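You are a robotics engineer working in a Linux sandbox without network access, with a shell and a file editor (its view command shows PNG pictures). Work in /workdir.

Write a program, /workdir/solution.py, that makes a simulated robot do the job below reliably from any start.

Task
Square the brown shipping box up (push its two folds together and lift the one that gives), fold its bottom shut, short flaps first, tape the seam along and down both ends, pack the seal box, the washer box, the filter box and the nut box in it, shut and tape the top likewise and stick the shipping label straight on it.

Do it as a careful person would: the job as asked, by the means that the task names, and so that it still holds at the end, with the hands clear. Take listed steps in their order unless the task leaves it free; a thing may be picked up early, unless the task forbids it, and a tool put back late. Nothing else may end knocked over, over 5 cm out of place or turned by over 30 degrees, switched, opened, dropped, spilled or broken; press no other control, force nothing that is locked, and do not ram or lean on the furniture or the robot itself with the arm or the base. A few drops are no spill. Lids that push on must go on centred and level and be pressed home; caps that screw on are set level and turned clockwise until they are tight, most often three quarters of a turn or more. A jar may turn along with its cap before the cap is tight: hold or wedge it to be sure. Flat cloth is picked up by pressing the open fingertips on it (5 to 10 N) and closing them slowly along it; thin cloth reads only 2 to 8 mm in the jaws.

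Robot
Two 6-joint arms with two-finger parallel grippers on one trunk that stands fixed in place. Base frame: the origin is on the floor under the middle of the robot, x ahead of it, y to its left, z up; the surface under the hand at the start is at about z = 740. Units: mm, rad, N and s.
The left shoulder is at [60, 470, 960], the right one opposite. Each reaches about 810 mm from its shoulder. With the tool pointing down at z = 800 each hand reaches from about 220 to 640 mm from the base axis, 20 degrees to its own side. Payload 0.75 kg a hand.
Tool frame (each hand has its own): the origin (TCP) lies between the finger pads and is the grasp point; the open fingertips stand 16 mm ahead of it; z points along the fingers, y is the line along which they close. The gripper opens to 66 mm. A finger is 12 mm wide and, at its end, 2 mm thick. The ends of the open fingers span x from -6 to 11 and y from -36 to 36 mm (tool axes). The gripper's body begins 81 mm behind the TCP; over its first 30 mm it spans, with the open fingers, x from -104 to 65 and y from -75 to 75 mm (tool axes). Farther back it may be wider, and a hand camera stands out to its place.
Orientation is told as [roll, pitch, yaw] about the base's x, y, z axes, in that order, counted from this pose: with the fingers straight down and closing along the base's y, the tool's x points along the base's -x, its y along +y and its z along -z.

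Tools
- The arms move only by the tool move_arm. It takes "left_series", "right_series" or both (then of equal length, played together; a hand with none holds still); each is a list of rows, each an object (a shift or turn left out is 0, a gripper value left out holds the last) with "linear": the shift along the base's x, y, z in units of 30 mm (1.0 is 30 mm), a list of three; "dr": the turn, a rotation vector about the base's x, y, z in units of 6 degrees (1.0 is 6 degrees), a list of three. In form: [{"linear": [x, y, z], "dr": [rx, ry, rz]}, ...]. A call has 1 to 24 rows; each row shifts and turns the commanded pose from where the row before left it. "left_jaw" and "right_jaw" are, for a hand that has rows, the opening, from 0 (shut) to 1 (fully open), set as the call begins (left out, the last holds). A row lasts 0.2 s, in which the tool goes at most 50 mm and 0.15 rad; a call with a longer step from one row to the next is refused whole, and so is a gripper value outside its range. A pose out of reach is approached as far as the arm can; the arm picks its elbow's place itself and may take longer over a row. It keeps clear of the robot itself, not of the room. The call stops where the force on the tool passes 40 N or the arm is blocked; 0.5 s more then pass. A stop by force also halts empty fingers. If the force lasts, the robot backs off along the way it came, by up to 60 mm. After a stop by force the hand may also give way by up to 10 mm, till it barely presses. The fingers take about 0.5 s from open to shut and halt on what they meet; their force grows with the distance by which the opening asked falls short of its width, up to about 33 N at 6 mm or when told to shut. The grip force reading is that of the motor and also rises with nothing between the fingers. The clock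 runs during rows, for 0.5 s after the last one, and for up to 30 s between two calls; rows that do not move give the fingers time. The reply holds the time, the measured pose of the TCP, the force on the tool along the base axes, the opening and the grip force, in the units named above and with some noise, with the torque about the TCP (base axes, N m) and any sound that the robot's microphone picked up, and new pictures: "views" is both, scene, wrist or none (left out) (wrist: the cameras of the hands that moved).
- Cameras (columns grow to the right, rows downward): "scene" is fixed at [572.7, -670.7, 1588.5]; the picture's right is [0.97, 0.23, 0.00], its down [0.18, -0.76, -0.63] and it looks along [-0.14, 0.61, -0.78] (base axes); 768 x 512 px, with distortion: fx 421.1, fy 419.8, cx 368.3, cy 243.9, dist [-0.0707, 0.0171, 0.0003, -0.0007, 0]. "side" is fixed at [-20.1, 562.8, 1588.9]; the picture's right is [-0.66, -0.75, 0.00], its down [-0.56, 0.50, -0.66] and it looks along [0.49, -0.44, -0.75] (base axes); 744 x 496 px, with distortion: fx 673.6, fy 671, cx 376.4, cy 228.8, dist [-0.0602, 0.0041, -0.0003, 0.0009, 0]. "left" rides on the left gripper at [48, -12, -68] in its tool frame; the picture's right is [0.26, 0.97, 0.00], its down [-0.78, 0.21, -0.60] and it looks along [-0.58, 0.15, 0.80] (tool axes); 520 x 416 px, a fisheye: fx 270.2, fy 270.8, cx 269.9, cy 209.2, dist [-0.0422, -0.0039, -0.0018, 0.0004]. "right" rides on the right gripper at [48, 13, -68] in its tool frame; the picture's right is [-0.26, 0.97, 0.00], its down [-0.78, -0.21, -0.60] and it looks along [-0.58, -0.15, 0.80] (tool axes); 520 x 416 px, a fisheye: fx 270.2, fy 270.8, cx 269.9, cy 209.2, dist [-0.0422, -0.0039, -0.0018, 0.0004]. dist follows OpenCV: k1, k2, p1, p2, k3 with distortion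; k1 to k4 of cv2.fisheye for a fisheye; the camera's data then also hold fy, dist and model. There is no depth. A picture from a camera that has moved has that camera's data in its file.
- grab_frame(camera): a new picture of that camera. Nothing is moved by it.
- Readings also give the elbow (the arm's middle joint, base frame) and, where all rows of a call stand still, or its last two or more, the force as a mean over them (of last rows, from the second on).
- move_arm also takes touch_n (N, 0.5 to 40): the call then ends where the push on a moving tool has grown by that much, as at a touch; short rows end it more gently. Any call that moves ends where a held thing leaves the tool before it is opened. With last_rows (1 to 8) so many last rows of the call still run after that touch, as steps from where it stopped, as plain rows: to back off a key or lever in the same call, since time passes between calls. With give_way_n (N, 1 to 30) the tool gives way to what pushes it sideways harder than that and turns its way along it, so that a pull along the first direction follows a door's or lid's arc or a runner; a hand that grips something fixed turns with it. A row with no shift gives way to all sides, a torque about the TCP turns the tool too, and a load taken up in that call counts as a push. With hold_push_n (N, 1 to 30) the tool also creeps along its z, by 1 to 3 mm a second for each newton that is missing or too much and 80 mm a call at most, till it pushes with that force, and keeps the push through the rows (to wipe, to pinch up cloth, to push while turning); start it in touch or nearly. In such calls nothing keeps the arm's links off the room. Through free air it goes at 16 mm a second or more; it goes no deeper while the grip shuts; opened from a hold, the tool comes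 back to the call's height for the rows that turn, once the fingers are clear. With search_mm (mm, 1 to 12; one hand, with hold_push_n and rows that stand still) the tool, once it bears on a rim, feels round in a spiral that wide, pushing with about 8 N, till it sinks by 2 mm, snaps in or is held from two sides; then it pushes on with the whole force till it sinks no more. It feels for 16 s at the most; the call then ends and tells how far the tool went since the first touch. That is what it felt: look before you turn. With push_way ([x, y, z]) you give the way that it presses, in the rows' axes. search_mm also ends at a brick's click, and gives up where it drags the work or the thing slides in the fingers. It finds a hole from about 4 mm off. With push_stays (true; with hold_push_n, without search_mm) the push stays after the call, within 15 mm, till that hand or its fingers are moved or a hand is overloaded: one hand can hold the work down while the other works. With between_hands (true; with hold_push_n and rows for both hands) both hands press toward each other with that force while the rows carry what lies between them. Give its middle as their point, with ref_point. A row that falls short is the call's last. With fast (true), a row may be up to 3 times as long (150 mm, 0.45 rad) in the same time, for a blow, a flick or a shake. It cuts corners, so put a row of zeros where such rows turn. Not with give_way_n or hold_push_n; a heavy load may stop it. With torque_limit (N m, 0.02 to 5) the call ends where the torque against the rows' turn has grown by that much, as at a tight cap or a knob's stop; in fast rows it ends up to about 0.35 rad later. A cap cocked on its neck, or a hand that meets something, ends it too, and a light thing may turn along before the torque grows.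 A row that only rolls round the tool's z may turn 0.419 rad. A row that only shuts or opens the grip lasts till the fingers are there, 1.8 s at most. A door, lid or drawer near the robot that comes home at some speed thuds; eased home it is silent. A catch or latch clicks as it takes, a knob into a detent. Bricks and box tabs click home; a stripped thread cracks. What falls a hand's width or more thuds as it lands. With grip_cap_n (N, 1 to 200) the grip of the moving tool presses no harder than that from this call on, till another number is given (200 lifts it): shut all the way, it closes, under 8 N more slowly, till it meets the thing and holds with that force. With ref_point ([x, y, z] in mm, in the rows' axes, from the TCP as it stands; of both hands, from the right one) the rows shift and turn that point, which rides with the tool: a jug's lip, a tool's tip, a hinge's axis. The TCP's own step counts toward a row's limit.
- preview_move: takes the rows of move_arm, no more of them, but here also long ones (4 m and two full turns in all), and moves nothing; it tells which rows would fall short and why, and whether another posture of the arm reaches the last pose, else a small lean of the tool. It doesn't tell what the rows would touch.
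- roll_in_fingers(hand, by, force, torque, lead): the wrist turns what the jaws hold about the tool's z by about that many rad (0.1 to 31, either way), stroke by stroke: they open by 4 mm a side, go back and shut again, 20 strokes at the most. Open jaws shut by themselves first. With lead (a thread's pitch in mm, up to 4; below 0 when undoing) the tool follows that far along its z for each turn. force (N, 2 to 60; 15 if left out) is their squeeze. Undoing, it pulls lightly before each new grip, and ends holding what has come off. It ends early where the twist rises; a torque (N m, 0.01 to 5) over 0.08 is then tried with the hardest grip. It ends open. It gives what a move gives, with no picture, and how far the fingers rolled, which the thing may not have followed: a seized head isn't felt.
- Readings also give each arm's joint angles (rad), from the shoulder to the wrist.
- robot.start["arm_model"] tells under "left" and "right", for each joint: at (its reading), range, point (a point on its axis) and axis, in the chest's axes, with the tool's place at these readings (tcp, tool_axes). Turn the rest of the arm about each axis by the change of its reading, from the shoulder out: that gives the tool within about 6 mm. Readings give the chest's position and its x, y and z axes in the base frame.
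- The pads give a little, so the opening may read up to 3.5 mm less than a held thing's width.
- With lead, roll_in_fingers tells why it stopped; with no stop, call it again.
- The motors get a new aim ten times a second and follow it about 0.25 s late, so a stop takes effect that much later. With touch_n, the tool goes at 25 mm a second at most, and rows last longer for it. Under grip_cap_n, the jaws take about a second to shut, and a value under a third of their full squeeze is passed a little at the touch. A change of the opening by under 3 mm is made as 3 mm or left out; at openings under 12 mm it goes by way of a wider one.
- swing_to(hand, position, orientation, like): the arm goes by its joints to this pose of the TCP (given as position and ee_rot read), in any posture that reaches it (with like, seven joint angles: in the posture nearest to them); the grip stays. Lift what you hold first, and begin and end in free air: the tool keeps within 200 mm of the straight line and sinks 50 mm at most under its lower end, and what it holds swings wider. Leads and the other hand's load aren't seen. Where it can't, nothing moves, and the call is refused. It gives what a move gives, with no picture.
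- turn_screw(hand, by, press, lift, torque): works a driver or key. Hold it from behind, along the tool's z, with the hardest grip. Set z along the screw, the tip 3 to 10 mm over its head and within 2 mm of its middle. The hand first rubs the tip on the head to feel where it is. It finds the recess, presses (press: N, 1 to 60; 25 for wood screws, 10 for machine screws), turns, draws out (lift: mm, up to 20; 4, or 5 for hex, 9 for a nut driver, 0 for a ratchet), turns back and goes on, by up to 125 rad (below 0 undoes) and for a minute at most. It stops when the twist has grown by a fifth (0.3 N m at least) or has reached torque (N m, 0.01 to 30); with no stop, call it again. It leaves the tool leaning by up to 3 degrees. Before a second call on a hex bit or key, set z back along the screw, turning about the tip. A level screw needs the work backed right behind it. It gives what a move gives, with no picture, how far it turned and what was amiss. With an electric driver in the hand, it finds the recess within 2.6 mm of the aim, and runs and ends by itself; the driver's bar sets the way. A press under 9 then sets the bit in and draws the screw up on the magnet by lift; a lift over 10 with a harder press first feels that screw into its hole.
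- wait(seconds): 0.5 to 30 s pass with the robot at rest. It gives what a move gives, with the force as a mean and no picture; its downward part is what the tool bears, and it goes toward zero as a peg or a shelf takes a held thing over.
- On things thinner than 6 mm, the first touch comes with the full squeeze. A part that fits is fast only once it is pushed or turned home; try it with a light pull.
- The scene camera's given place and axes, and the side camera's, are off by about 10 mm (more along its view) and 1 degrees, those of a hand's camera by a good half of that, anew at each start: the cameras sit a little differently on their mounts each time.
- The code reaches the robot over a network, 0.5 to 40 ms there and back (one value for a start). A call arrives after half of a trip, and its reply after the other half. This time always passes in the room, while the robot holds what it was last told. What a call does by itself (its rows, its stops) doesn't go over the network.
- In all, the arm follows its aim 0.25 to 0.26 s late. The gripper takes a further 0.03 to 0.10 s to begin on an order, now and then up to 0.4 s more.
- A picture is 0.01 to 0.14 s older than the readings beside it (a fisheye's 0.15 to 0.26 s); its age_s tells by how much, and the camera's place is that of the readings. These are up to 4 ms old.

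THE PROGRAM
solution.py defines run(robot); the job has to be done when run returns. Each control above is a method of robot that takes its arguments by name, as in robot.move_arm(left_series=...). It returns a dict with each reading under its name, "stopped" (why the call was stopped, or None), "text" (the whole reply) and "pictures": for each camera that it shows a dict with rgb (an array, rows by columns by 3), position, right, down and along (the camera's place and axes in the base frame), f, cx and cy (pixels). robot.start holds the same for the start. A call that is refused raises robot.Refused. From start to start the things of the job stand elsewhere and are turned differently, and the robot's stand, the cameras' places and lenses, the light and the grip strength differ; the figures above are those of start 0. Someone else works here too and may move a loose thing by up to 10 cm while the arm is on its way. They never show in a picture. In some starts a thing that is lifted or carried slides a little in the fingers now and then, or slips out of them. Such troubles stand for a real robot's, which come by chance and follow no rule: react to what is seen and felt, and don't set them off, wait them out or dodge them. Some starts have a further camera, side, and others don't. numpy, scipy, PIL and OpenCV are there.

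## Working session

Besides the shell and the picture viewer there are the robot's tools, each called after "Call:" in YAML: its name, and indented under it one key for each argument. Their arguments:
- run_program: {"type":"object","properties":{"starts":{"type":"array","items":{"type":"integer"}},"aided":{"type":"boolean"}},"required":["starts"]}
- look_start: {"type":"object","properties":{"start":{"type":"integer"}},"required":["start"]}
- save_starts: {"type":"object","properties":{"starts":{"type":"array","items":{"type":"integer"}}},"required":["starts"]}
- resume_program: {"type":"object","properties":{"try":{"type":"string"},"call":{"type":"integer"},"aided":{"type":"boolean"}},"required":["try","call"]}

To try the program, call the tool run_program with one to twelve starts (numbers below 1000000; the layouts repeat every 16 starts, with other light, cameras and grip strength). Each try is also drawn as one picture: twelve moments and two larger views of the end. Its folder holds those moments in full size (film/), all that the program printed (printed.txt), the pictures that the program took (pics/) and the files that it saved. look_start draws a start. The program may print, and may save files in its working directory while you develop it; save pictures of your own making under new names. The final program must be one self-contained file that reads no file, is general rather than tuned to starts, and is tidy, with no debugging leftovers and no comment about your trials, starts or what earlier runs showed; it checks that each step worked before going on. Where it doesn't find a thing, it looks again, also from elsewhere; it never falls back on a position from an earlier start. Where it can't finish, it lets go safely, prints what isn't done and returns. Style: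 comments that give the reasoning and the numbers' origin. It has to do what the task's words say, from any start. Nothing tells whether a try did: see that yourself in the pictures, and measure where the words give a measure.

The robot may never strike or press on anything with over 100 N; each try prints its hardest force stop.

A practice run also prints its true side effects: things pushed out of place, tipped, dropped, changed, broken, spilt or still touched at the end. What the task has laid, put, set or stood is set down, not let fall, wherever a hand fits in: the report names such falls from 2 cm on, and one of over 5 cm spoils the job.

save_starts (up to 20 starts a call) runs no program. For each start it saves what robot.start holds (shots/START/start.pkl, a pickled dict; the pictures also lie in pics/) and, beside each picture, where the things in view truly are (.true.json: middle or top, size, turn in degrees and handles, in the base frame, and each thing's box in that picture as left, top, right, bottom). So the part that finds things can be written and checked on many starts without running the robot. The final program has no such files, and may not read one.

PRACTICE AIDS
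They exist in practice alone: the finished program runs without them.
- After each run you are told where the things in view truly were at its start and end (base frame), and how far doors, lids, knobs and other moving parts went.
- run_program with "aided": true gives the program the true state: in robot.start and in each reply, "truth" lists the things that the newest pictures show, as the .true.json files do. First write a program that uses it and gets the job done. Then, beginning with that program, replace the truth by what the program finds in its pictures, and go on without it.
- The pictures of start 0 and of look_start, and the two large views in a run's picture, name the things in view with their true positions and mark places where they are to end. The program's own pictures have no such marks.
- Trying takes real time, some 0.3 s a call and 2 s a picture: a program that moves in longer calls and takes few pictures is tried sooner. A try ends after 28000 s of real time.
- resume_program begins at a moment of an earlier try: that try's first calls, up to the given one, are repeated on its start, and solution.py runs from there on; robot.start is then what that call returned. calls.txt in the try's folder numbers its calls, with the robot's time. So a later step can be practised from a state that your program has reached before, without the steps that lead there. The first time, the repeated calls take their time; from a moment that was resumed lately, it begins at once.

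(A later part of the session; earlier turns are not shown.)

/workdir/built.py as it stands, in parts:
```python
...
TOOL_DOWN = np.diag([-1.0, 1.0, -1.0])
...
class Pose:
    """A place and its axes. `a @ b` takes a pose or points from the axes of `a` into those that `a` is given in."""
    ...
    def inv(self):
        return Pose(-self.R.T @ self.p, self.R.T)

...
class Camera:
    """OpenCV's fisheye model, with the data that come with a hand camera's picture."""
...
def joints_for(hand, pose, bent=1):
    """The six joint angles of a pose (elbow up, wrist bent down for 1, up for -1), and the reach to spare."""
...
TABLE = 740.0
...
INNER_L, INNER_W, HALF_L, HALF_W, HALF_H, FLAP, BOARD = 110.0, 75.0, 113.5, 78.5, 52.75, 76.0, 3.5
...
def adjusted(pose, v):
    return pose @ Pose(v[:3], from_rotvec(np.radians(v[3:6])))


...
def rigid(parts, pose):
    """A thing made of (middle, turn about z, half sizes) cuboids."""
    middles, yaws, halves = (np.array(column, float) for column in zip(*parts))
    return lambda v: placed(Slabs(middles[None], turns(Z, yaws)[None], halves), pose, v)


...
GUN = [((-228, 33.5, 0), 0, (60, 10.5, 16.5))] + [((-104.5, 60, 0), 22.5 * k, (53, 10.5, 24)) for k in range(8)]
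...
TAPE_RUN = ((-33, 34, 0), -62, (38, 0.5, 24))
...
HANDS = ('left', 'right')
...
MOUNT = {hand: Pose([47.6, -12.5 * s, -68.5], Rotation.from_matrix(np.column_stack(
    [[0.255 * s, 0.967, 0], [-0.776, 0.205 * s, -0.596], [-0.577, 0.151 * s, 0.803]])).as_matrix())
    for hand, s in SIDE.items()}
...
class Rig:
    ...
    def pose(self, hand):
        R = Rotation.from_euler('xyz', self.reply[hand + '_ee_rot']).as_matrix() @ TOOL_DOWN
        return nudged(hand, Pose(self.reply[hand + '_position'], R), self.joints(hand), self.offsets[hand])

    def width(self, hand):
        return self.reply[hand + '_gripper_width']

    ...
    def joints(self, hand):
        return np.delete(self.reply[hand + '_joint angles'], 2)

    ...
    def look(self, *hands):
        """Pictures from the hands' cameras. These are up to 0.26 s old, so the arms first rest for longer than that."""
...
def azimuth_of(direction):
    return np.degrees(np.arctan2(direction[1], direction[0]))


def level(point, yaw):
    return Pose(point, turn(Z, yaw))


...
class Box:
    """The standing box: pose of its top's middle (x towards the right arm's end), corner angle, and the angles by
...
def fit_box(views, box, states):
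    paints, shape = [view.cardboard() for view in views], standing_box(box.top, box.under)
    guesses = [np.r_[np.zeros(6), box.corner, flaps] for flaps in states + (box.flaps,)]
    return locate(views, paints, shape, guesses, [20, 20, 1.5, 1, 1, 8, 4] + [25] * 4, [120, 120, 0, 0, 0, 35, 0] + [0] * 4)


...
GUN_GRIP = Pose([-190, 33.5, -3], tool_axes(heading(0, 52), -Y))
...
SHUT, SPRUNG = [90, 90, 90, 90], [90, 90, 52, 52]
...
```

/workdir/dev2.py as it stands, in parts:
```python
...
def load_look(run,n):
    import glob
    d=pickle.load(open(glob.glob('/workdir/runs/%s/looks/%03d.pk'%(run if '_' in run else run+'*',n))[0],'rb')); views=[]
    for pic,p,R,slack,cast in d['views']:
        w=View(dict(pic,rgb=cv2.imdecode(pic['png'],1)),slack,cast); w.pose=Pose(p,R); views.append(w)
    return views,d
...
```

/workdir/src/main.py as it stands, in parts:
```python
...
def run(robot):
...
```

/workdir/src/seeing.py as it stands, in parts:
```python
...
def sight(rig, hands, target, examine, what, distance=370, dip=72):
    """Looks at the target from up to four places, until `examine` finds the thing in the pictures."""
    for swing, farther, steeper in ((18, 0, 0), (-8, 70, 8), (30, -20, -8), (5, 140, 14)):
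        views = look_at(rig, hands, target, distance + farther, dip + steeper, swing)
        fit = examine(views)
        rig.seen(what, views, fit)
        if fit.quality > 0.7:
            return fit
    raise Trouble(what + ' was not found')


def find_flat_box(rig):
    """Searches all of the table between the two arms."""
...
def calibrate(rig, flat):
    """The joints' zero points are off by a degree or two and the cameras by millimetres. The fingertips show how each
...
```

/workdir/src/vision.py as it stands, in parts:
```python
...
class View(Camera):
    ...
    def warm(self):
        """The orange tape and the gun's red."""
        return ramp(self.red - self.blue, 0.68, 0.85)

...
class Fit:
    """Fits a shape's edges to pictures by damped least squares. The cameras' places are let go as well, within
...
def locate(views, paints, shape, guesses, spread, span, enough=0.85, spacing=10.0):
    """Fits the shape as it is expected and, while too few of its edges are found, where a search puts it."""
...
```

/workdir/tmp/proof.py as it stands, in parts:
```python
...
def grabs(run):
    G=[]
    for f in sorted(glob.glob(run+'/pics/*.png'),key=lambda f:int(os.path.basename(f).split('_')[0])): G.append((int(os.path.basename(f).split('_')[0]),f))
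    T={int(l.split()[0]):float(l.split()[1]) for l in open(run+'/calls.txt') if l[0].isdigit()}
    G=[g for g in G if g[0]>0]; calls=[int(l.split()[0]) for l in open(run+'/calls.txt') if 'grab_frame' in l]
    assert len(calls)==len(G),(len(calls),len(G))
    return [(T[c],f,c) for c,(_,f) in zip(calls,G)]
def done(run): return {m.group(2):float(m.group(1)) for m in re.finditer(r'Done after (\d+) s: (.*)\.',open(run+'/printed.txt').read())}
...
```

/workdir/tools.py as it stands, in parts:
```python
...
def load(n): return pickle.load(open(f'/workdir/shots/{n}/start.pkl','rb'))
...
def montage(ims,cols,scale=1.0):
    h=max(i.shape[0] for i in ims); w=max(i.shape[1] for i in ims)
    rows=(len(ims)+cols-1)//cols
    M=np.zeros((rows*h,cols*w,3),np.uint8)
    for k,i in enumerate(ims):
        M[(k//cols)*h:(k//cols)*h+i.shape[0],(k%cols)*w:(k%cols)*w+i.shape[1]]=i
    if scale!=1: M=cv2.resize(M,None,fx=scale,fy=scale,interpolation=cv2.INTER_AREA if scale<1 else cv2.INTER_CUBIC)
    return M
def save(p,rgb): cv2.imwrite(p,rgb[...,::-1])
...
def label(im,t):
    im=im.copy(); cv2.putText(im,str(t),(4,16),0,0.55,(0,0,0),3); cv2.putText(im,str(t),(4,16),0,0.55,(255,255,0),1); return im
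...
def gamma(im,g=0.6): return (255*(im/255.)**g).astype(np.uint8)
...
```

```bash
cd /workdir && cat > tmp/gp3.py <<'E'
import sys
sys.path.insert(0,'/workdir/tmp')
from proof import *
from main import *
from multiprocessing import Pool
parts=[(p-GUN_GRIP.p,yaw,half) for p,yaw,half in GUN+[TAPE_RUN]]
def old(views,H,grip):
    handle=H@grip.inv()@Pose(GUN_GRIP.p)
    fit=locate(views,[v.warm() for v in views],rigid(parts,handle),[[0,0,0,0,d,0] for d in (0,-6,6,-12)],[5,1,5,2,8,1.5],np.zeros(6),enough=0.8)
    return fit,(Pose(GUN_GRIP.p)@adjusted(handle,fit.x).inv()@H if fit.found>=15 else grip)
def new(views,H):
    handle=H@GUN_GRIP.inv()@Pose(GUN_GRIP.p); paints=[v.warm() for v in views]
    fit=max((Fit(views,paints,rigid(parts,handle),[0,0,-s,0,d,0],[5,1,5,2,8,1.5]) for s,d in ((0,0),(0,7),(0,14),(8,10),(8,19),(15,15),(15,24),(22,20),(22,28))),key=lambda f:f.quality*f.found)
    return fit,Pose(GUN_GRIP.p)@adjusted(handle,fit.x).inv()@H
def ds(G): return '%s d%.0f'%(f0(G.p),np.degrees(np.arctan2(-G.R[2,2],G.R[0,2])))
def one(run):
    out=[]; grip=GUN_GRIP
    for m in re.finditer(r'see#(\d+) the grip',open(run+'/log.txt').read()):
        views,d=load_look(os.path.basename(run),int(m.group(1))); H=Pose(*d['tool']['right'])
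        if len(views)==2: grip=GUN_GRIP
        fo,go=old(views,H,grip); fn,gn=new(views,H); grip=go
        diff=(H@gn.inv()).p-(H@go.inv()).p
        out.append('%s #%s v%d old q%.2f n%d %s | new q%.2f n%d %s | roller diff %s %s'%(run[-3:],m.group(1),len(views),fo.quality,fo.found,ds(go),fn.quality,fn.found,ds(gn),f0(go.R@H.R.T@diff),'<<<' if np.linalg.norm(diff)>6 else ''))
    return out
if __name__=='__main__':
    runs=sorted(glob.glob('/workdir/runs/106_*')+glob.glob('/workdir/runs/102_*'))
    with Pool(4) as p:
        for o in p.map(one,runs):
            for l in o: print(l)
E
time ./py tmp/gp3.py
```

```text
194 #22 v2 old q0.52 n63 [-193 34 -4] d51 | new q0.52 n63 [-193 34 -4] d50 | roller diff [-0 0 -1] 
194 #23 v1 old q0.78 n42 [-196 34 -3] d42 | new q0.74 n35 [-195 34 -3] d42 | roller diff [-0 0 -1] 
194 #61 v2 old q0.55 n62 [-192 34 -2] d51 | new q0.57 n65 [-192 34 -1] d51 | roller diff [-0 -0 -1] 
194 #62 v1 old q0.71 n32 [-194 34 -2] d47 | new q0.70 n33 [-194 34 -0] d47 | roller diff [-0 -0 -1] 
196 #23 v2 old q0.56 n71 [-191 33 -2] d51 | new q0.56 n73 [-192 33 2] d51 | roller diff [1 -0 -4] 
196 #24 v1 old q0.56 n31 [-193 33 -1] d46 | new q0.58 n32 [-193 33 -1] d46 | roller diff [0 0 -2] 
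196 #58 v2 old q0.59 n67 [-193 33 -3] d49 | new q0.59 n67 [-193 33 -3] d49 | roller diff [-0 -0 -0] 
196 #59 v1 old q0.62 n34 [-196 33 -2] d44 | new q0.62 n34 [-196 33 -2] d44 | roller diff [-0 -0 -1] 
198 #24 v2 old q0.58 n53 [-192 34 -3] d38 | new q0.57 n54 [-192 34 -2] d38 | roller diff [0 -0 -2] 
198 #25 v1 old q0.45 n19 [-198 34 -3] d37 | new q0.48 n20 [-197 33 -0] d39 | roller diff [-1 -2 2] 
198 #32 v2 old q0.57 n55 [-191 34 -2] d38 | new q0.57 n55 [-191 34 -2] d38 | roller diff [-0 -0 -0] 
198 #33 v1 old q0.45 n19 [-195 34 -4] d35 | new q0.55 n23 [-194 33 0] d38 | roller diff [-1 -2 5] 
198 #69 v2 old q0.55 n51 [-197 34 -2] d42 | new q0.57 n52 [-195 33 -0] d42 | roller diff [-1 0 -1] 
198 #70 v1 old q0.38 n15 [-204 33 -4] d41 | new q0.17 n8 [-192 33 -1] d41 | roller diff [-11 3 -3] <<<
198 #77 v2 old q0.59 n58 [-195 34 -2] d38 | new q0.59 n58 [-195 34 -2] d38 | roller diff [0 0 0] 
198 #78 v1 old q0.52 n22 [-199 34 -5] d35 | new q0.52 n22 [-197 33 -3] d38 | roller diff [-3 -2 7] <<<
198 #85 v2 old q0.62 n60 [-192 34 0] d35 | new q0.62 n61 [-193 34 1] d35 | roller diff [0 -0 -1] 
198 #86 v1 old q0.47 n23 [-196 34 2] d32 | new q0.55 n26 [-195 34 1] d32 | roller diff [-1 -0 2] 
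198 #93 v2 old q0.61 n57 [-191 34 -2] d37 | new q0.58 n54 [-191 34 -3] d37 | roller diff [-0 -0 -0] 
198 #94 v1 old q0.50 n21 [-195 34 -4] d35 | new q0.56 n23 [-194 33 -3] d37 | roller diff [-1 -1 5] 
199 #22 v2 old q0.52 n53 [-196 33 -2] d41 | new q0.51 n51 [-196 33 -1] d41 | roller diff [0 -0 -1] 
199 #23 v1 old q0.54 n26 [-200 33 -6] d40 | new q0.47 n24 [-200 33 -6] d39 | roller diff [-1 0 1] 
199 #60 v2 old q0.55 n60 [-192 33 -3] d50 | new q0.56 n61 [-192 33 -3] d50 | roller diff [0 0 -0] 
199 #61 v1 old q0.61 n30 [-196 34 -3] d39 | new q0.60 n30 [-196 33 -1] d40 | roller diff [-0 -1 -1] 
200 #28 v2 old q0.53 n61 [-192 33 -3] d46 | new q0.55 n59 [-191 33 -4] d46 | roller diff [-1 1 0] 
200 #29 v1 old q0.55 n26 [-193 33 -2] d39 | new q0.56 n28 [-193 33 0] d39 | roller diff [0 0 -1] 
200 #36 v2 old q0.56 n60 [-190 33 -2] d47 | new q0.54 n63 [-190 33 -1] d47 | roller diff [0 0 -1] 
200 #37 v1 old q0.65 n36 [-191 33 1] d42 | new q0.68 n38 [-191 33 1] d42 | roller diff [-0 -0 -1] 
200 #44 v2 old q0.53 n65 [-192 33 -3] d48 | new q0.53 n65 [-192 33 -3] d48 | roller diff [0 -0 -0] 
200 #45 v1 old q0.62 n29 [-193 33 -1] d40 | new q0.62 n29 [-193 34 -2] d38 | roller diff [-0 0 -3] 
200 #79 v2 old q0.51 n59 [-191 33 -3] d46 | new q0.50 n58 [-191 33 1] d48 | roller diff [-0 -0 2] 
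200 #80 v1 old q0.49 n23 [-194 33 -2] d39 | new q0.58 n28 [-193 33 -1] d39 | roller diff [-0 -1 -1] 
200 #87 v2 old q0.56 n59 [-190 33 -3] d47 | new q0.54 n62 [-190 34 -1] d47 | roller diff [1 2 -1] 
200 #88 v1 old q0.57 n24 [-193 33 -2] d38 | new q0.58 n26 [-192 34 -1] d40 | roller diff [-1 -2 3] 
200 #95 v2 old q0.52 n60 [-192 34 -2] d47 | new q0.51 n60 [-193 34 1] d46 | roller diff [1 -0 -4] 
200 #96 v1 old q0.54 n26 [-194 34 -2] d40 | new q0.52 n25 [-194 33 -2] d40 | roller diff [-0 -0 0] 
201 #22 v2 old q0.48 n47 [-193 33 0] d38 | new q0.49 n48 [-193 33 1] d38 | roller diff [0 -0 -1] 
201 #23 v1 old q0.53 n26 [-194 33 -1] d39 | new q0.55 n27 [-194 33 -1] d39 | roller diff [-0 -0 0] 
201 #63 v2 old q0.50 n49 [-196 34 -0] d40 | new q0.51 n50 [-195 34 2] d41 | roller diff [-0 1 -1] 
201 #64 v1 old q0.47 n26 [-198 33 -1] d42 | new q0.51 n24 [-197 33 -3] d41 | roller diff [-1 -1 -2] 
201 #71 v2 old q0.52 n50 [-195 33 -0] d38 | new q0.53 n52 [-194 33 -1] d37 | roller diff [-1 1 -1] 
201 #72 v1 old q0.58 n29 [-197 33 -1] d40 | new q0.55 n27 [-196 33 -2] d40 | roller diff [-1 -1 -0] 
202 #23 v2 old q0.57 n67 [-191 34 -2] d51 | new q0.58 n67 [-191 34 -0] d51 | roller diff [-0 -1 -1] 
202 #24 v1 old q0.65 n32 [-192 34 -2] d47 | new q0.66 n33 [-192 34 -0] d47 | roller diff [-0 -1 -1] 
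202 #61 v2 old q0.51 n52 [-193 33 0] d42 | new q0.53 n53 [-193 34 -1] d41 | roller diff [-0 0 -2] 
202 #62 v1 old q0.50 n24 [-194 33 -4] d39 | new q0.58 n28 [-193 34 -5] d39 | roller diff [-1 -1 0] 
202 #69 v2 old q0.50 n49 [-198 33 -1] d44 | new q0.50 n50 [-198 33 0] d44 | roller diff [-0 -1 -0] 
202 #70 v1 old q0.54 n26 [-199 33 -5] d41 | new q0.60 n29 [-198 33 -4] d41 | roller diff [-1 -1 -0] 
203 #23 v2 old q0.55 n52 [-196 34 -5] d39 | new q0.56 n53 [-196 34 -6] d39 | roller diff [0 0 -1] 
203 #24 v1 old q0.51 n22 [-199 34 -4] d40 | new q0.57 n29 [-199 33 1] d42 | roller diff [-1 -3 0] 
203 #58 v2 old q0.57 n57 [-200 34 -1] d37 | new q0.56 n56 [-200 34 -1] d37 | roller diff [-0 -0 0] 
203 #59 v1 old q0.63 n29 [-203 33 -0] d36 | new q0.54 n25 [-201 33 2] d37 | roller diff [-2 -1 -1] 
203 #66 v2 old q0.51 n48 [-194 34 -4] d37 | new q0.53 n50 [-194 34 -2] d38 | roller diff [0 -1 -0] 
203 #67 v1 old q0.51 n23 [-197 34 -6] d36 | new q0.60 n31 [-197 33 -1] d39 | roller diff [-1 -2 4] 
203 #74 v2 old q0.53 n52 [-191 34 -3] d38 | new q0.54 n50 [-193 34 -3] d37 | roller diff [2 -0 -3] 
203 #75 v1 old q0.63 n32 [-194 34 -2] d38 | new q0.63 n33 [-194 33 0] d38 | roller diff [-0 -1 -1] 
203 #82 v2 old q0.54 n51 [-198 34 -6] d40 | new q0.56 n53 [-198 34 -6] d39 | roller diff [0 0 -1] 
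203 #83 v1 old q0.51 n21 [-201 33 -6] d40 | new q0.56 n27 [-200 33 -4] d42 | roller diff [-1 -1 3] 
205 #23 v2 old q0.61 n71 [-189 34 -2] d49 | new q0.60 n70 [-190 34 -1] d49 | roller diff [1 -0 -1] 
205 #24 v1 old q0.56 n27 [-192 34 -1] d45 | new q0.60 n29 [-193 33 0] d45 | roller diff [0 -0 -1] 
205 #58 v2 old q0.62 n71 [-193 34 -3] d52 | new q0.62 n72 [-191 34 -1] d52 | roller diff [-2 0 -0] 
205 #59 v1 old q0.67 n29 [-195 34 -2] d47 | new q0.71 n29 [-195 34 -3] d47 | roller diff [-0 0 -0] 
206 #23 v2 old q0.45 n49 [-197 33 1] d42 | new q0.48 n52 [-198 33 3] d42 | roller diff [0 0 -0] 
206 #24 v1 old q0.55 n27 [-200 33 -1] d42 | new q0.53 n26 [-200 33 -1] d42 | roller diff [-1 -0 0] 
206 #58 v2 old q0.49 n52 [-196 33 -3] d40 | new q0.48 n53 [-196 33 3] d42 | roller diff [0 -0 -0] 
206 #59 v1 old q0.51 n21 [-199 33 -4] d39 | new q0.58 n29 [-199 33 -1] d41 | roller diff [-1 -1 1] 
206 #66 v2 old q0.47 n49 [-191 33 -2] d44 | new q0.47 n53 [-191 33 6] d47 | roller diff [0 -0 2] 
206 #67 v1 old q0.63 n36 [-195 33 -2] d38 | new q0.64 n38 [-195 33 -0] d39 | roller diff [0 -0 -0] 
206 #74 v2 old q0.51 n57 [-192 33 -1] d39 | new q0.51 n57 [-192 33 -1] d39 | roller diff [0 0 0] 
206 #75 v1 old q0.37 n19 [-197 33 -3] d37 | new q0.53 n27 [-195 33 -0] d39 | roller diff [-3 -4 4] <<<
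206 #82 v2 old q0.47 n49 [-197 33 -3] d41 | new q0.48 n50 [-197 33 -3] d40 | roller diff [0 0 -1] 
206 #83 v1 old q0.55 n27 [-200 33 -2] d41 | new q0.57 n28 [-199 33 -1] d41 | roller diff [-1 -0 0] 
207 #35 v2 old q0.40 n41 [-194 34 -2] d38 | new q0.41 n42 [-194 34 -2] d38 | roller diff [-0 0 0] 
207 #36 v1 old q0.61 n31 [-195 34 -2] d37 | new q0.64 n34 [-195 33 0] d38 | roller diff [-0 -1 -0] 
207 #43 v2 old q0.38 n39 [-197 33 -1] d42 | new q0.36 n40 [-198 33 4] d43 | roller diff [0 -2 -0] 
207 #44 v1 old q0.59 n26 [-201 34 -4] d39 | new q0.65 n32 [-200 33 -2] d40 | roller diff [-1 -2 2] 
207 #51 v2 old q0.36 n37 [-197 34 -1] d40 | new q0.35 n38 [-197 33 0] d40 | roller diff [0 -1 -2] 
207 #52 v1 old q0.61 n30 [-200 34 -3] d39 | new q0.59 n29 [-199 34 -3] d39 | roller diff [-1 -0 0] 
207 #59 v2 old q0.41 n42 [-193 34 -2] d37 | new q0.43 n45 [-193 34 -3] d36 | roller diff [0 1 -1] 
207 #60 v1 old q0.62 n31 [-195 34 -2] d36 | new q0.64 n34 [-195 34 -2] d37 | roller diff [-1 -1 1] 
208 #26 v2 old q0.48 n45 [-195 33 -3] d41 | new q0.44 n46 [-195 33 0] d43 | roller diff [0 -0 2] 
208 #27 v1 old q0.53 n24 [-197 33 -4] d40 | new q0.50 n22 [-195 33 -3] d40 | roller diff [-1 -1 1] 
208 #61 v2 old q0.51 n55 [-196 33 -3] d39 | new q0.51 n55 [-196 33 -3] d39 | roller diff [0 -0 -0] 
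208 #62 v1 old q0.53 n25 [-197 33 1] d37 | new q0.54 n26 [-196 33 2] d37 | roller diff [-1 -0 -3] 
210 #28 v2 old q0.55 n55 [-191 34 -2] d37 | new q0.56 n53 [-192 34 -2] d37 | roller diff [0 0 -0] 
210 #29 v1 old q0.66 n31 [-194 34 -2] d37 | new q0.74 n39 [-194 33 1] d38 | roller diff [-1 -2 0] 
210 #63 v2 old q0.56 n55 [-194 34 -1] d38 | new q0.61 n57 [-193 34 -3] d37 | roller diff [-1 -1 -2] 
210 #64 v1 old q0.67 n30 [-196 34 -3] d37 | new q0.66 n35 [-196 33 3] d39 | roller diff [-1 -4 1] 
211 #28 v2 old q0.58 n58 [-191 33 -3] d40 | new q0.60 n60 [-191 33 -3] d40 | roller diff [0 0 -1] 
211 #29 v1 old q0.44 n19 [-196 33 -3] d39 | new q0.36 n16 [-198 33 1] d39 | roller diff [2 1 -4] 
211 #63 v2 old q0.58 n54 [-195 33 -6] d38 | new q0.57 n54 [-195 33 -6] d38 | roller diff [-0 -0 0] 
211 #64 v1 old q0.50 n18 [-199 34 -6] d38 | new q0.26 n10 [-201 33 3] d40 | roller diff [2 1 -2] 
212 #22 v2 old q0.53 n52 [-192 34 0] d42 | new q0.49 n48 [-192 34 -2] d41 | roller diff [-0 1 -2] 
212 #23 v1 old q0.64 n30 [-195 33 -3] d39 | new q0.67 n32 [-195 33 -1] d39 | roller diff [-0 -1 0] 
212 #57 v2 old q0.45 n44 [-194 33 1] d41 | new q0.43 n43 [-195 33 3] d41 | roller diff [0 -1 -4] 
212 #58 v1 old q0.65 n30 [-197 33 -3] d39 | new q0.67 n31 [-197 33 -4] d39 | roller diff [-0 0 0] 
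214 #23 v2 old q0.41 n41 [-193 34 1] d39 | new q0.48 n47 [-192 33 -1] d38 | roller diff [-1 0 -2] 
214 #24 v1 old q0.55 n23 [-197 33 -1] d39 | new q0.54 n22 [-196 33 -2] d39 | roller diff [-1 -1 0] 
214 #58 v2 old q0.49 n52 [-193 33 -3] d38 | new q0.50 n54 [-193 33 -3] d37 | roller diff [0 -0 -0] 
214 #59 v1 old q0.52 n23 [-197 33 -2] d40 | new q0.56 n24 [-196 33 -2] d40 | roller diff [-0 -0 -1] 
215 #23 v2 old q0.52 n53 [-194 34 -2] d38 | new q0.56 n59 [-194 34 -2] d38 | roller diff [0 0 -0] 
215 #24 v1 old q0.59 n32 [-196 34 -1] d37 | new q0.55 n30 [-196 33 1] d38 | roller diff [-1 -1 0] 
215 #58 v2 old q0.49 n56 [-197 33 -4] d41 | new q0.46 n53 [-197 33 -0] d43 | roller diff [0 -0 2] 
215 #59 v1 old q0.60 n29 [-202 33 -7] d41 | new q0.60 n29 [-201 33 -6] d41 | roller diff [-1 -1 1] 
216 #23 v2 old q0.56 n63 [-194 34 -4] d51 | new q0.57 n64 [-194 34 -3] d51 | roller diff [-0 -0 -1] 
216 #24 v1 old q0.64 n30 [-196 34 -4] d46 | new q0.64 n29 [-195 34 -4] d46 | roller diff [-2 -2 1] 
216 #58 v2 old q0.62 n76 [-190 34 -1] d51 | new q0.62 n76 [-190 34 -2] d51 | roller diff [-0 0 -0] 
216 #59 v1 old q0.53 n26 [-191 34 -2] d46 | new q0.51 n25 [-191 34 0] d47 | roller diff [-0 -1 -1] 
219 #34 v2 old q0.59 n70 [-193 34 -3] d50 | new q0.59 n70 [-193 34 -3] d50 | roller diff [0 0 0] 
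219 #35 v1 old q0.61 n25 [-195 34 -4] d44 | new q0.60 n24 [-195 34 -4] d44 | roller diff [-1 -1 1] 
219 #69 v2 old q0.59 n73 [-192 34 -3] d52 | new q0.57 n69 [-192 34 -3] d52 | roller diff [-0 -0 -0] 
219 #70 v1 old q0.50 n24 [-194 34 -3] d47 | new q0.53 n25 [-194 34 -3] d47 | roller diff [-1 -1 -0] 
220 #24 v2 old q0.51 n49 [-195 33 -3] d40 | new q0.50 n48 [-195 34 -4] d39 | roller diff [-0 1 -2] 
220 #25 v1 old q0.55 n26 [-202 33 -2] d41 | new q0.49 n23 [-200 33 -4] d41 | roller diff [-3 -2 1] 
220 #60 v2 old q0.53 n48 [-197 34 -4] d38 | new q0.49 n47 [-197 33 -2] d39 | roller diff [-0 -1 -1] 
220 #61 v1 old q0.49 n20 [-204 34 -5] d37 | new q0.49 n23 [-202 33 1] d41 | roller diff [-2 -2 6] <<<
221 #22 v2 old q0.47 n46 [-191 33 2] d38 | new q0.49 n50 [-192 33 6] d39 | roller diff [0 -1 2] 
221 #23 v1 old q0.61 n31 [-192 33 0] d38 | new q0.61 n31 [-192 33 1] d38 | roller diff [-0 -1 -1] 
221 #62 v2 old q0.44 n45 [-193 33 1] d39 | new q0.49 n47 [-193 33 3] d38 | roller diff [0 -0 -4] 
221 #63 v1 old q0.55 n23 [-195 33 -0] d39 | new q0.55 n22 [-195 33 -3] d38 | roller diff [-0 0 -1] 
222 #22 v2 old q0.50 n59 [-193 33 -1] d51 | new q0.50 n59 [-193 33 -1] d51 | roller diff [0 0 -0] 
222 #23 v1 old q0.48 n24 [-196 33 -2] d40 | new q0.51 n26 [-194 34 -3] d40 | roller diff [-3 -3 3] 
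222 #57 v2 old q0.52 n64 [-190 34 -0] d51 | new q0.53 n64 [-190 33 4] d52 | roller diff [-1 -3 1] 
222 #58 v1 old q0.61 n34 [-193 34 1] d47 | new q0.55 n31 [-193 33 1] d47 | roller diff [0 0 -1] 
223 #23 v2 old q0.52 n64 [-192 33 -1] d50 | new q0.52 n65 [-192 33 -1] d50 | roller diff [-0 -0 -0] 
223 #24 v1 old q0.66 n39 [-194 33 2] d48 | new q0.66 n40 [-194 33 3] d48 | roller diff [0 0 -1] 
223 #71 v2 old q0.54 n71 [-188 33 -1] d52 | new q0.53 n68 [-190 33 -0] d52 | roller diff [1 -2 -2] 
223 #72 v1 old q0.67 n37 [-193 33 -0] d48 | new q0.67 n37 [-193 33 -0] d48 | roller diff [0 0 -1] 
real	0m56.056s
user	1m48.063s
sys	0m0.470s
```

```bash
cd /workdir && cat > tmp/rp.py <<'E'
"""replays the pictures of an unaided run through the program's own calibration"""
import sys
sys.path.insert(0,'/workdir/tmp')
from proof import *
from main import *
import seeing
def pic_of(f):
    pic=json.load(open(f[:-4]+'.json')); pic['rgb']=cv2.imread(f)[...,::-1].copy(); return pic
def readings(f):
    hand='left' if 'left' in os.path.basename(f) else 'right'
    H=Camera(pic_of(f)).pose@MOUNT[hand].inv()
    q=joints_for(hand,H,1)[0]
    return hand,{hand+'_position':H.p,hand+'_ee_rot':Rotation.from_matrix(H.R@TOOL_DOWN.T).as_euler('xyz'),hand+'_joint angles':np.insert(q,2,0),hand+'_gripper_width':66}
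class Mock:
    def __init__(s,run):
        s.G=grabs(run); s.k=0; s.r={'stopped':None,'text':'','t':0}; s.peek(); s.start=s.r
    def peek(s):
        s.r=dict(s.r)
        for j in (1,0):
            if j==0 or s.G[s.k+1][2]==s.G[s.k][2]+1: s.r.update(readings(s.G[s.k+j][1])[1])
    def move_arm(s,**k): return s.r
    def wait(s,seconds): s.peek(); return s.r
    def grab_frame(s,camera):
        f=s.G[s.k][1]; s.k+=1; assert camera in os.path.basename(f),(camera,f); return {'pictures':{camera:pic_of(f)}}
class QRig(Rig):
    def note(s,*a): pass
    def seen(s,*a): pass
    def play(s,*a,**k): pass
def calibrated(run):
    run=glob.glob('/workdir/runs/'+run)[0]; m=Mock(run); rig=QRig(m)
    assert calibrate(rig,find_flat_box(rig)) is not None
    return rig
def look_of(rig,call,hands):
    m=rig.robot; m.k=[c for t,f,c in m.G].index(call); return rig.look(*hands)
E
cat > tmp/gp4.py <<'E'
import sys
sys.path.insert(0,'/workdir/tmp')
from rp import *
parts=[(p-GUN_GRIP.p,yaw,half) for p,yaw,half in GUN+[TAPE_RUN]]
def ds(G): return '%s d%.0f'%(f0(G.p),np.degrees(np.arctan2(-G.R[2,2],G.R[0,2])))
ims=[]
for run,cs in (('107_start319',(284,420)),('107_start309',(641,709))):
    rig=calibrated(run)
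    for c in cs:
        views=look_of(rig,c,HANDS); H=rig.pose('right'); handle=H@GUN_GRIP.inv()@Pose(GUN_GRIP.p); paints=[v.warm() for v in views]
        for name,gs in (('old',((0,0),(0,-6),(0,6),(0,-12))),('new',((0,0),(0,7),(0,14),(8,10),(8,19),(15,15),(15,24),(22,20),(22,28)))):
            fits=sorted((Fit(views,paints,rigid(parts,handle),[0,0,-s,0,d,0],[5,1,5,2,8,1.5]) for s,d in gs),key=lambda f:-f.quality*f.found)
            for fit in fits[:3 if name=='new' else 1]: print(run[-3:],c,name,'q%.2f'%fit.quality,fit.support,ds(Pose(GUN_GRIP.p)@adjusted(handle,fit.x).inv()@H))
        for v,(uv,rim,good,tr) in zip(views,fits[0].marks):
            im=gamma(v.rgb,0.7).copy()
            for p,g,r in zip(uv,good,rim): cv2.circle(im,(int(p[0]),int(p[1])),2,(0,255,0) if g else (0,0,255) if r else (255,255,0),-1)
            ims.append(label(im,str(c)))
save('/workdir/tmp/v.png',montage(ims[:4],2))
E
./py tmp/gp4.py
```

```text
319 284 old q0.12 [(8, 69), (6, 45)] [-187 34 2] d59
319 284 new q0.51 [(51, 94), (25, 51)] [-195 34 18] d27
319 284 new q0.46 [(49, 101), (27, 61)] [-194 34 16] d27
319 284 new q0.47 [(49, 96), (23, 51)] [-195 34 18] d27
319 420 old q0.52 [(28, 51), (23, 42)] [-193 34 -4] d39
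319 420 new q0.52 [(28, 51), (23, 42)] [-193 34 -4] d39
319 420 new q0.48 [(32, 63), (23, 47)] [-195 33 5] d41
319 420 new q0.46 [(31, 63), (22, 47)] [-195 33 2] d40
309 641 old q0.32 [(32, 96), (14, 42)] [-196 34 -3] d40
309 641 new q0.33 [(22, 92), (26, 47)] [-196 33 0] d37
309 641 new q0.33 [(31, 93), (15, 40)] [-197 33 3] d35
309 641 new q0.33 [(32, 93), (14, 40)] [-197 33 7] d37
309 709 old q0.47 [(28, 51), (17, 40)] [-194 33 1] d43
309 709 new q0.44 [(27, 51), (15, 39)] [-194 33 5] d43
309 709 new q0.42 [(25, 51), (15, 40)] [-194 33 3] d43
309 709 new q0.41 [(27, 51), (12, 39)] [-194 34 -0] d42
```

View /workdir/tmp/v.png

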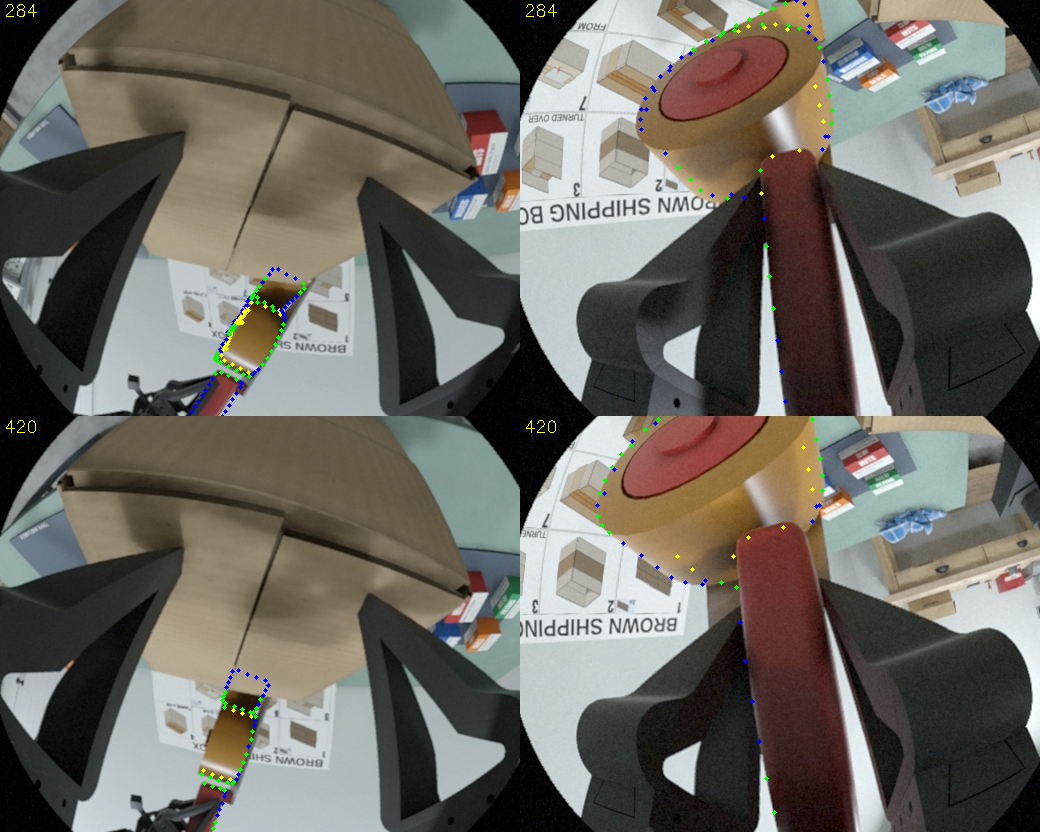

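```bash
cd /workdir && cat > tmp/hs.py <<'E'
import sys
sys.path.insert(0,'/workdir/tmp')
from rp import *
from multiprocessing import Pool
rows=[]
for f in sorted(glob.glob('/workdir/runs/10[0-6]_*/log.txt')+glob.glob('/workdir/runs/09[5-9]_*/log.txt')):
    L=open(f).read().split('\n')
    for i,l in enumerate(L):
        if l.startswith('held l'):
            for m in L[i+1:i+4]:
                g=re.search(r'see#\d+ the box q([\d.]+) n\d+ \[([^\]]*)\]',m)
                if g and float(g.group(1))>0.7:
                    x=[float(v) for v in g.group(2).split()]; rows.append((min(x[-2:]),np.hypot(x[0],x[1]),abs(x[5]),f.split('/')[-2],m[-60:])); break
print(len(rows))
for k in range(3): print([(r[0],round(r[1]),r[2],r[3]) for r in sorted(rows,key=lambda r:r[k]*(1 if k==0 else -1))[:6]])
def one(run):
    rig=calibrated(os.path.basename(run)); G,D=grabs(run),done(run); out=[]
    for key,z,under in (('fold the bottom shut',TABLE+127+HALF_H,0),('fold the top shut',TABLE+2*HALF_H,90)):
        g=[c for t,f,c in G if t<=D[key]+0.6][-2:]; nx=[c for t,f,c in G if t>D[key]+0.6][0]
        box=Box(level([380,-50,z],-32),90,[90,90,48,50],under)
        for _ in range(2):
            x=fit_box(look_of(rig,g[0],HANDS),box,([90,90,48,50],)).x; top=adjusted(box.top,x); box=Box(level(top.p,azimuth_of(top.R[:,0])),x[6],x[7:],under)
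        fit=fit_box(look_of(rig,nx,['right']),box,(SHUT,))
        out.append('%s %s before %s after q%.2f %s'%(run[-3:],key[9:12],f0(box.flaps),fit.quality,f0(fit.x)))
    return out
with Pool(4) as p:
    for o in p.map(one,sorted(glob.glob('/workdir/runs/107_*'))): print('\n'.join(o))
E
./py tmp/hs.py
```

```text
79
[(56.0, 5, 0.0, '097_start167'), (56.0, 4, 0.0, '102_start198'), (57.0, 3, 0.0, '102_start198'), (57.0, 4, 0.0, '102_start200'), (57.0, 4, 0.0, '102_start200'), (58.0, 1, 0.0, '102_start200')]
[(71.0, 6, 0.0, '099_start167'), (71.0, 6, 0.0, '099_start167'), (56.0, 5, 0.0, '097_start167'), (82.0, 5, 0.0, '102_start206'), (81.0, 5, 0.0, '106_start222'), (84.0, 5, 0.0, '097_start174')]
[(82.0, 3, 1.0, '097_start163'), (70.0, 4, 1.0, '102_start198'), (63.0, 3, 1.0, '102_start207'), (87.0, 3, 1.0, '106_start210'), (78.0, 1, 0.0, '097_start162'), (86.0, 1, 0.0, '097_start163')]
304 bot before [90 89 48 52] after q0.91 [1 0 -0 1 -0 0 93 91 85 81 81]
304 top before [103 90 48 52] after q0.90 [0 1 -0 0 -0 -0 89 84 86 87 86]
305 bot before [89 92 49 53] after q0.89 [0 -1 -0 1 0 0 92 80 86 87 82]
305 top before [122 89 48 52] after q0.91 [0 1 -0 0 -0 -0 89 84 82 86 86]
306 bot before [89 90 49 52] after q0.95 [-1 -0 0 1 0 -0 92 82 85 75 83]
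306 top before [108 91 49 51] after q0.89 [-0 1 -0 0 -0 -0 88 84 88 88 87]
307 bot before [89 90 49 52] after q0.95 [2 -3 -0 1 -0 -0 92 103 84 92 49]
307 top before [91 91 48 52] after q0.95 [1 0 -0 1 -0 -0 89 84 82 87 79]
309 bot before [88 90 49 53] after q0.95 [1 -1 -1 1 -0 -0 92 91 85 87 86]
309 top before [88 90 49 49] after q0.75 [-1 22 -0 -0 -0 -10 89 90 94 66 74]
310 bot before [90 89 49 52] after q0.86 [1 -1 -0 1 0 -0 93 80 86 89 86]
310 top before [90 88 48 50] after q0.88 [0 0 -0 0 -0 -0 88 89 91 86 87]
311 bot before [89 89 49 81] after q0.88 [2 -0 -0 1 0 0 94 81 87 88 87]
311 top before [103 86 47 79] after q0.91 [1 0 -0 0 0 -0 89 84 90 87 83]
313 bot before [90 89 49 52] after q0.94 [0 -1 -0 1 0 0 92 92 85 82 82]
313 top before [89 91 47 51] after q0.91 [0 -0 0 0 -0 0 89 84 82 87 86]
316 bot before [89 88 49 52] after q0.92 [-0 -1 -0 0 0 0 92 82 85 92 86]
316 top before [88 89 46 51] after q0.91 [-0 -0 0 0 -0 0 89 84 82 91 86]
317 bot before [90 89 49 51] after q0.90 [1 -1 -0 1 0 0 92 82 85 85 86]
317 top before [96 84 47 51] after q0.90 [1 0 -0 0 -0 0 89 84 82 85 86]
318 bot before [88 89 49 51] after q0.91 [0 -3 -0 0 0 0 93 89 86 86 85]
318 top before [88 89 47 51] after q0.88 [0 -1 -0 0 0 0 89 84 89 88 79]
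319 bot before [89 88 48 52] after q0.96 [-0 2 -0 0 -0 -0 91 89 84 92 87]
319 top before [91 90 49 54] after q0.92 [-0 0 -0 0 -0 -0 89 84 88 88 86]
```

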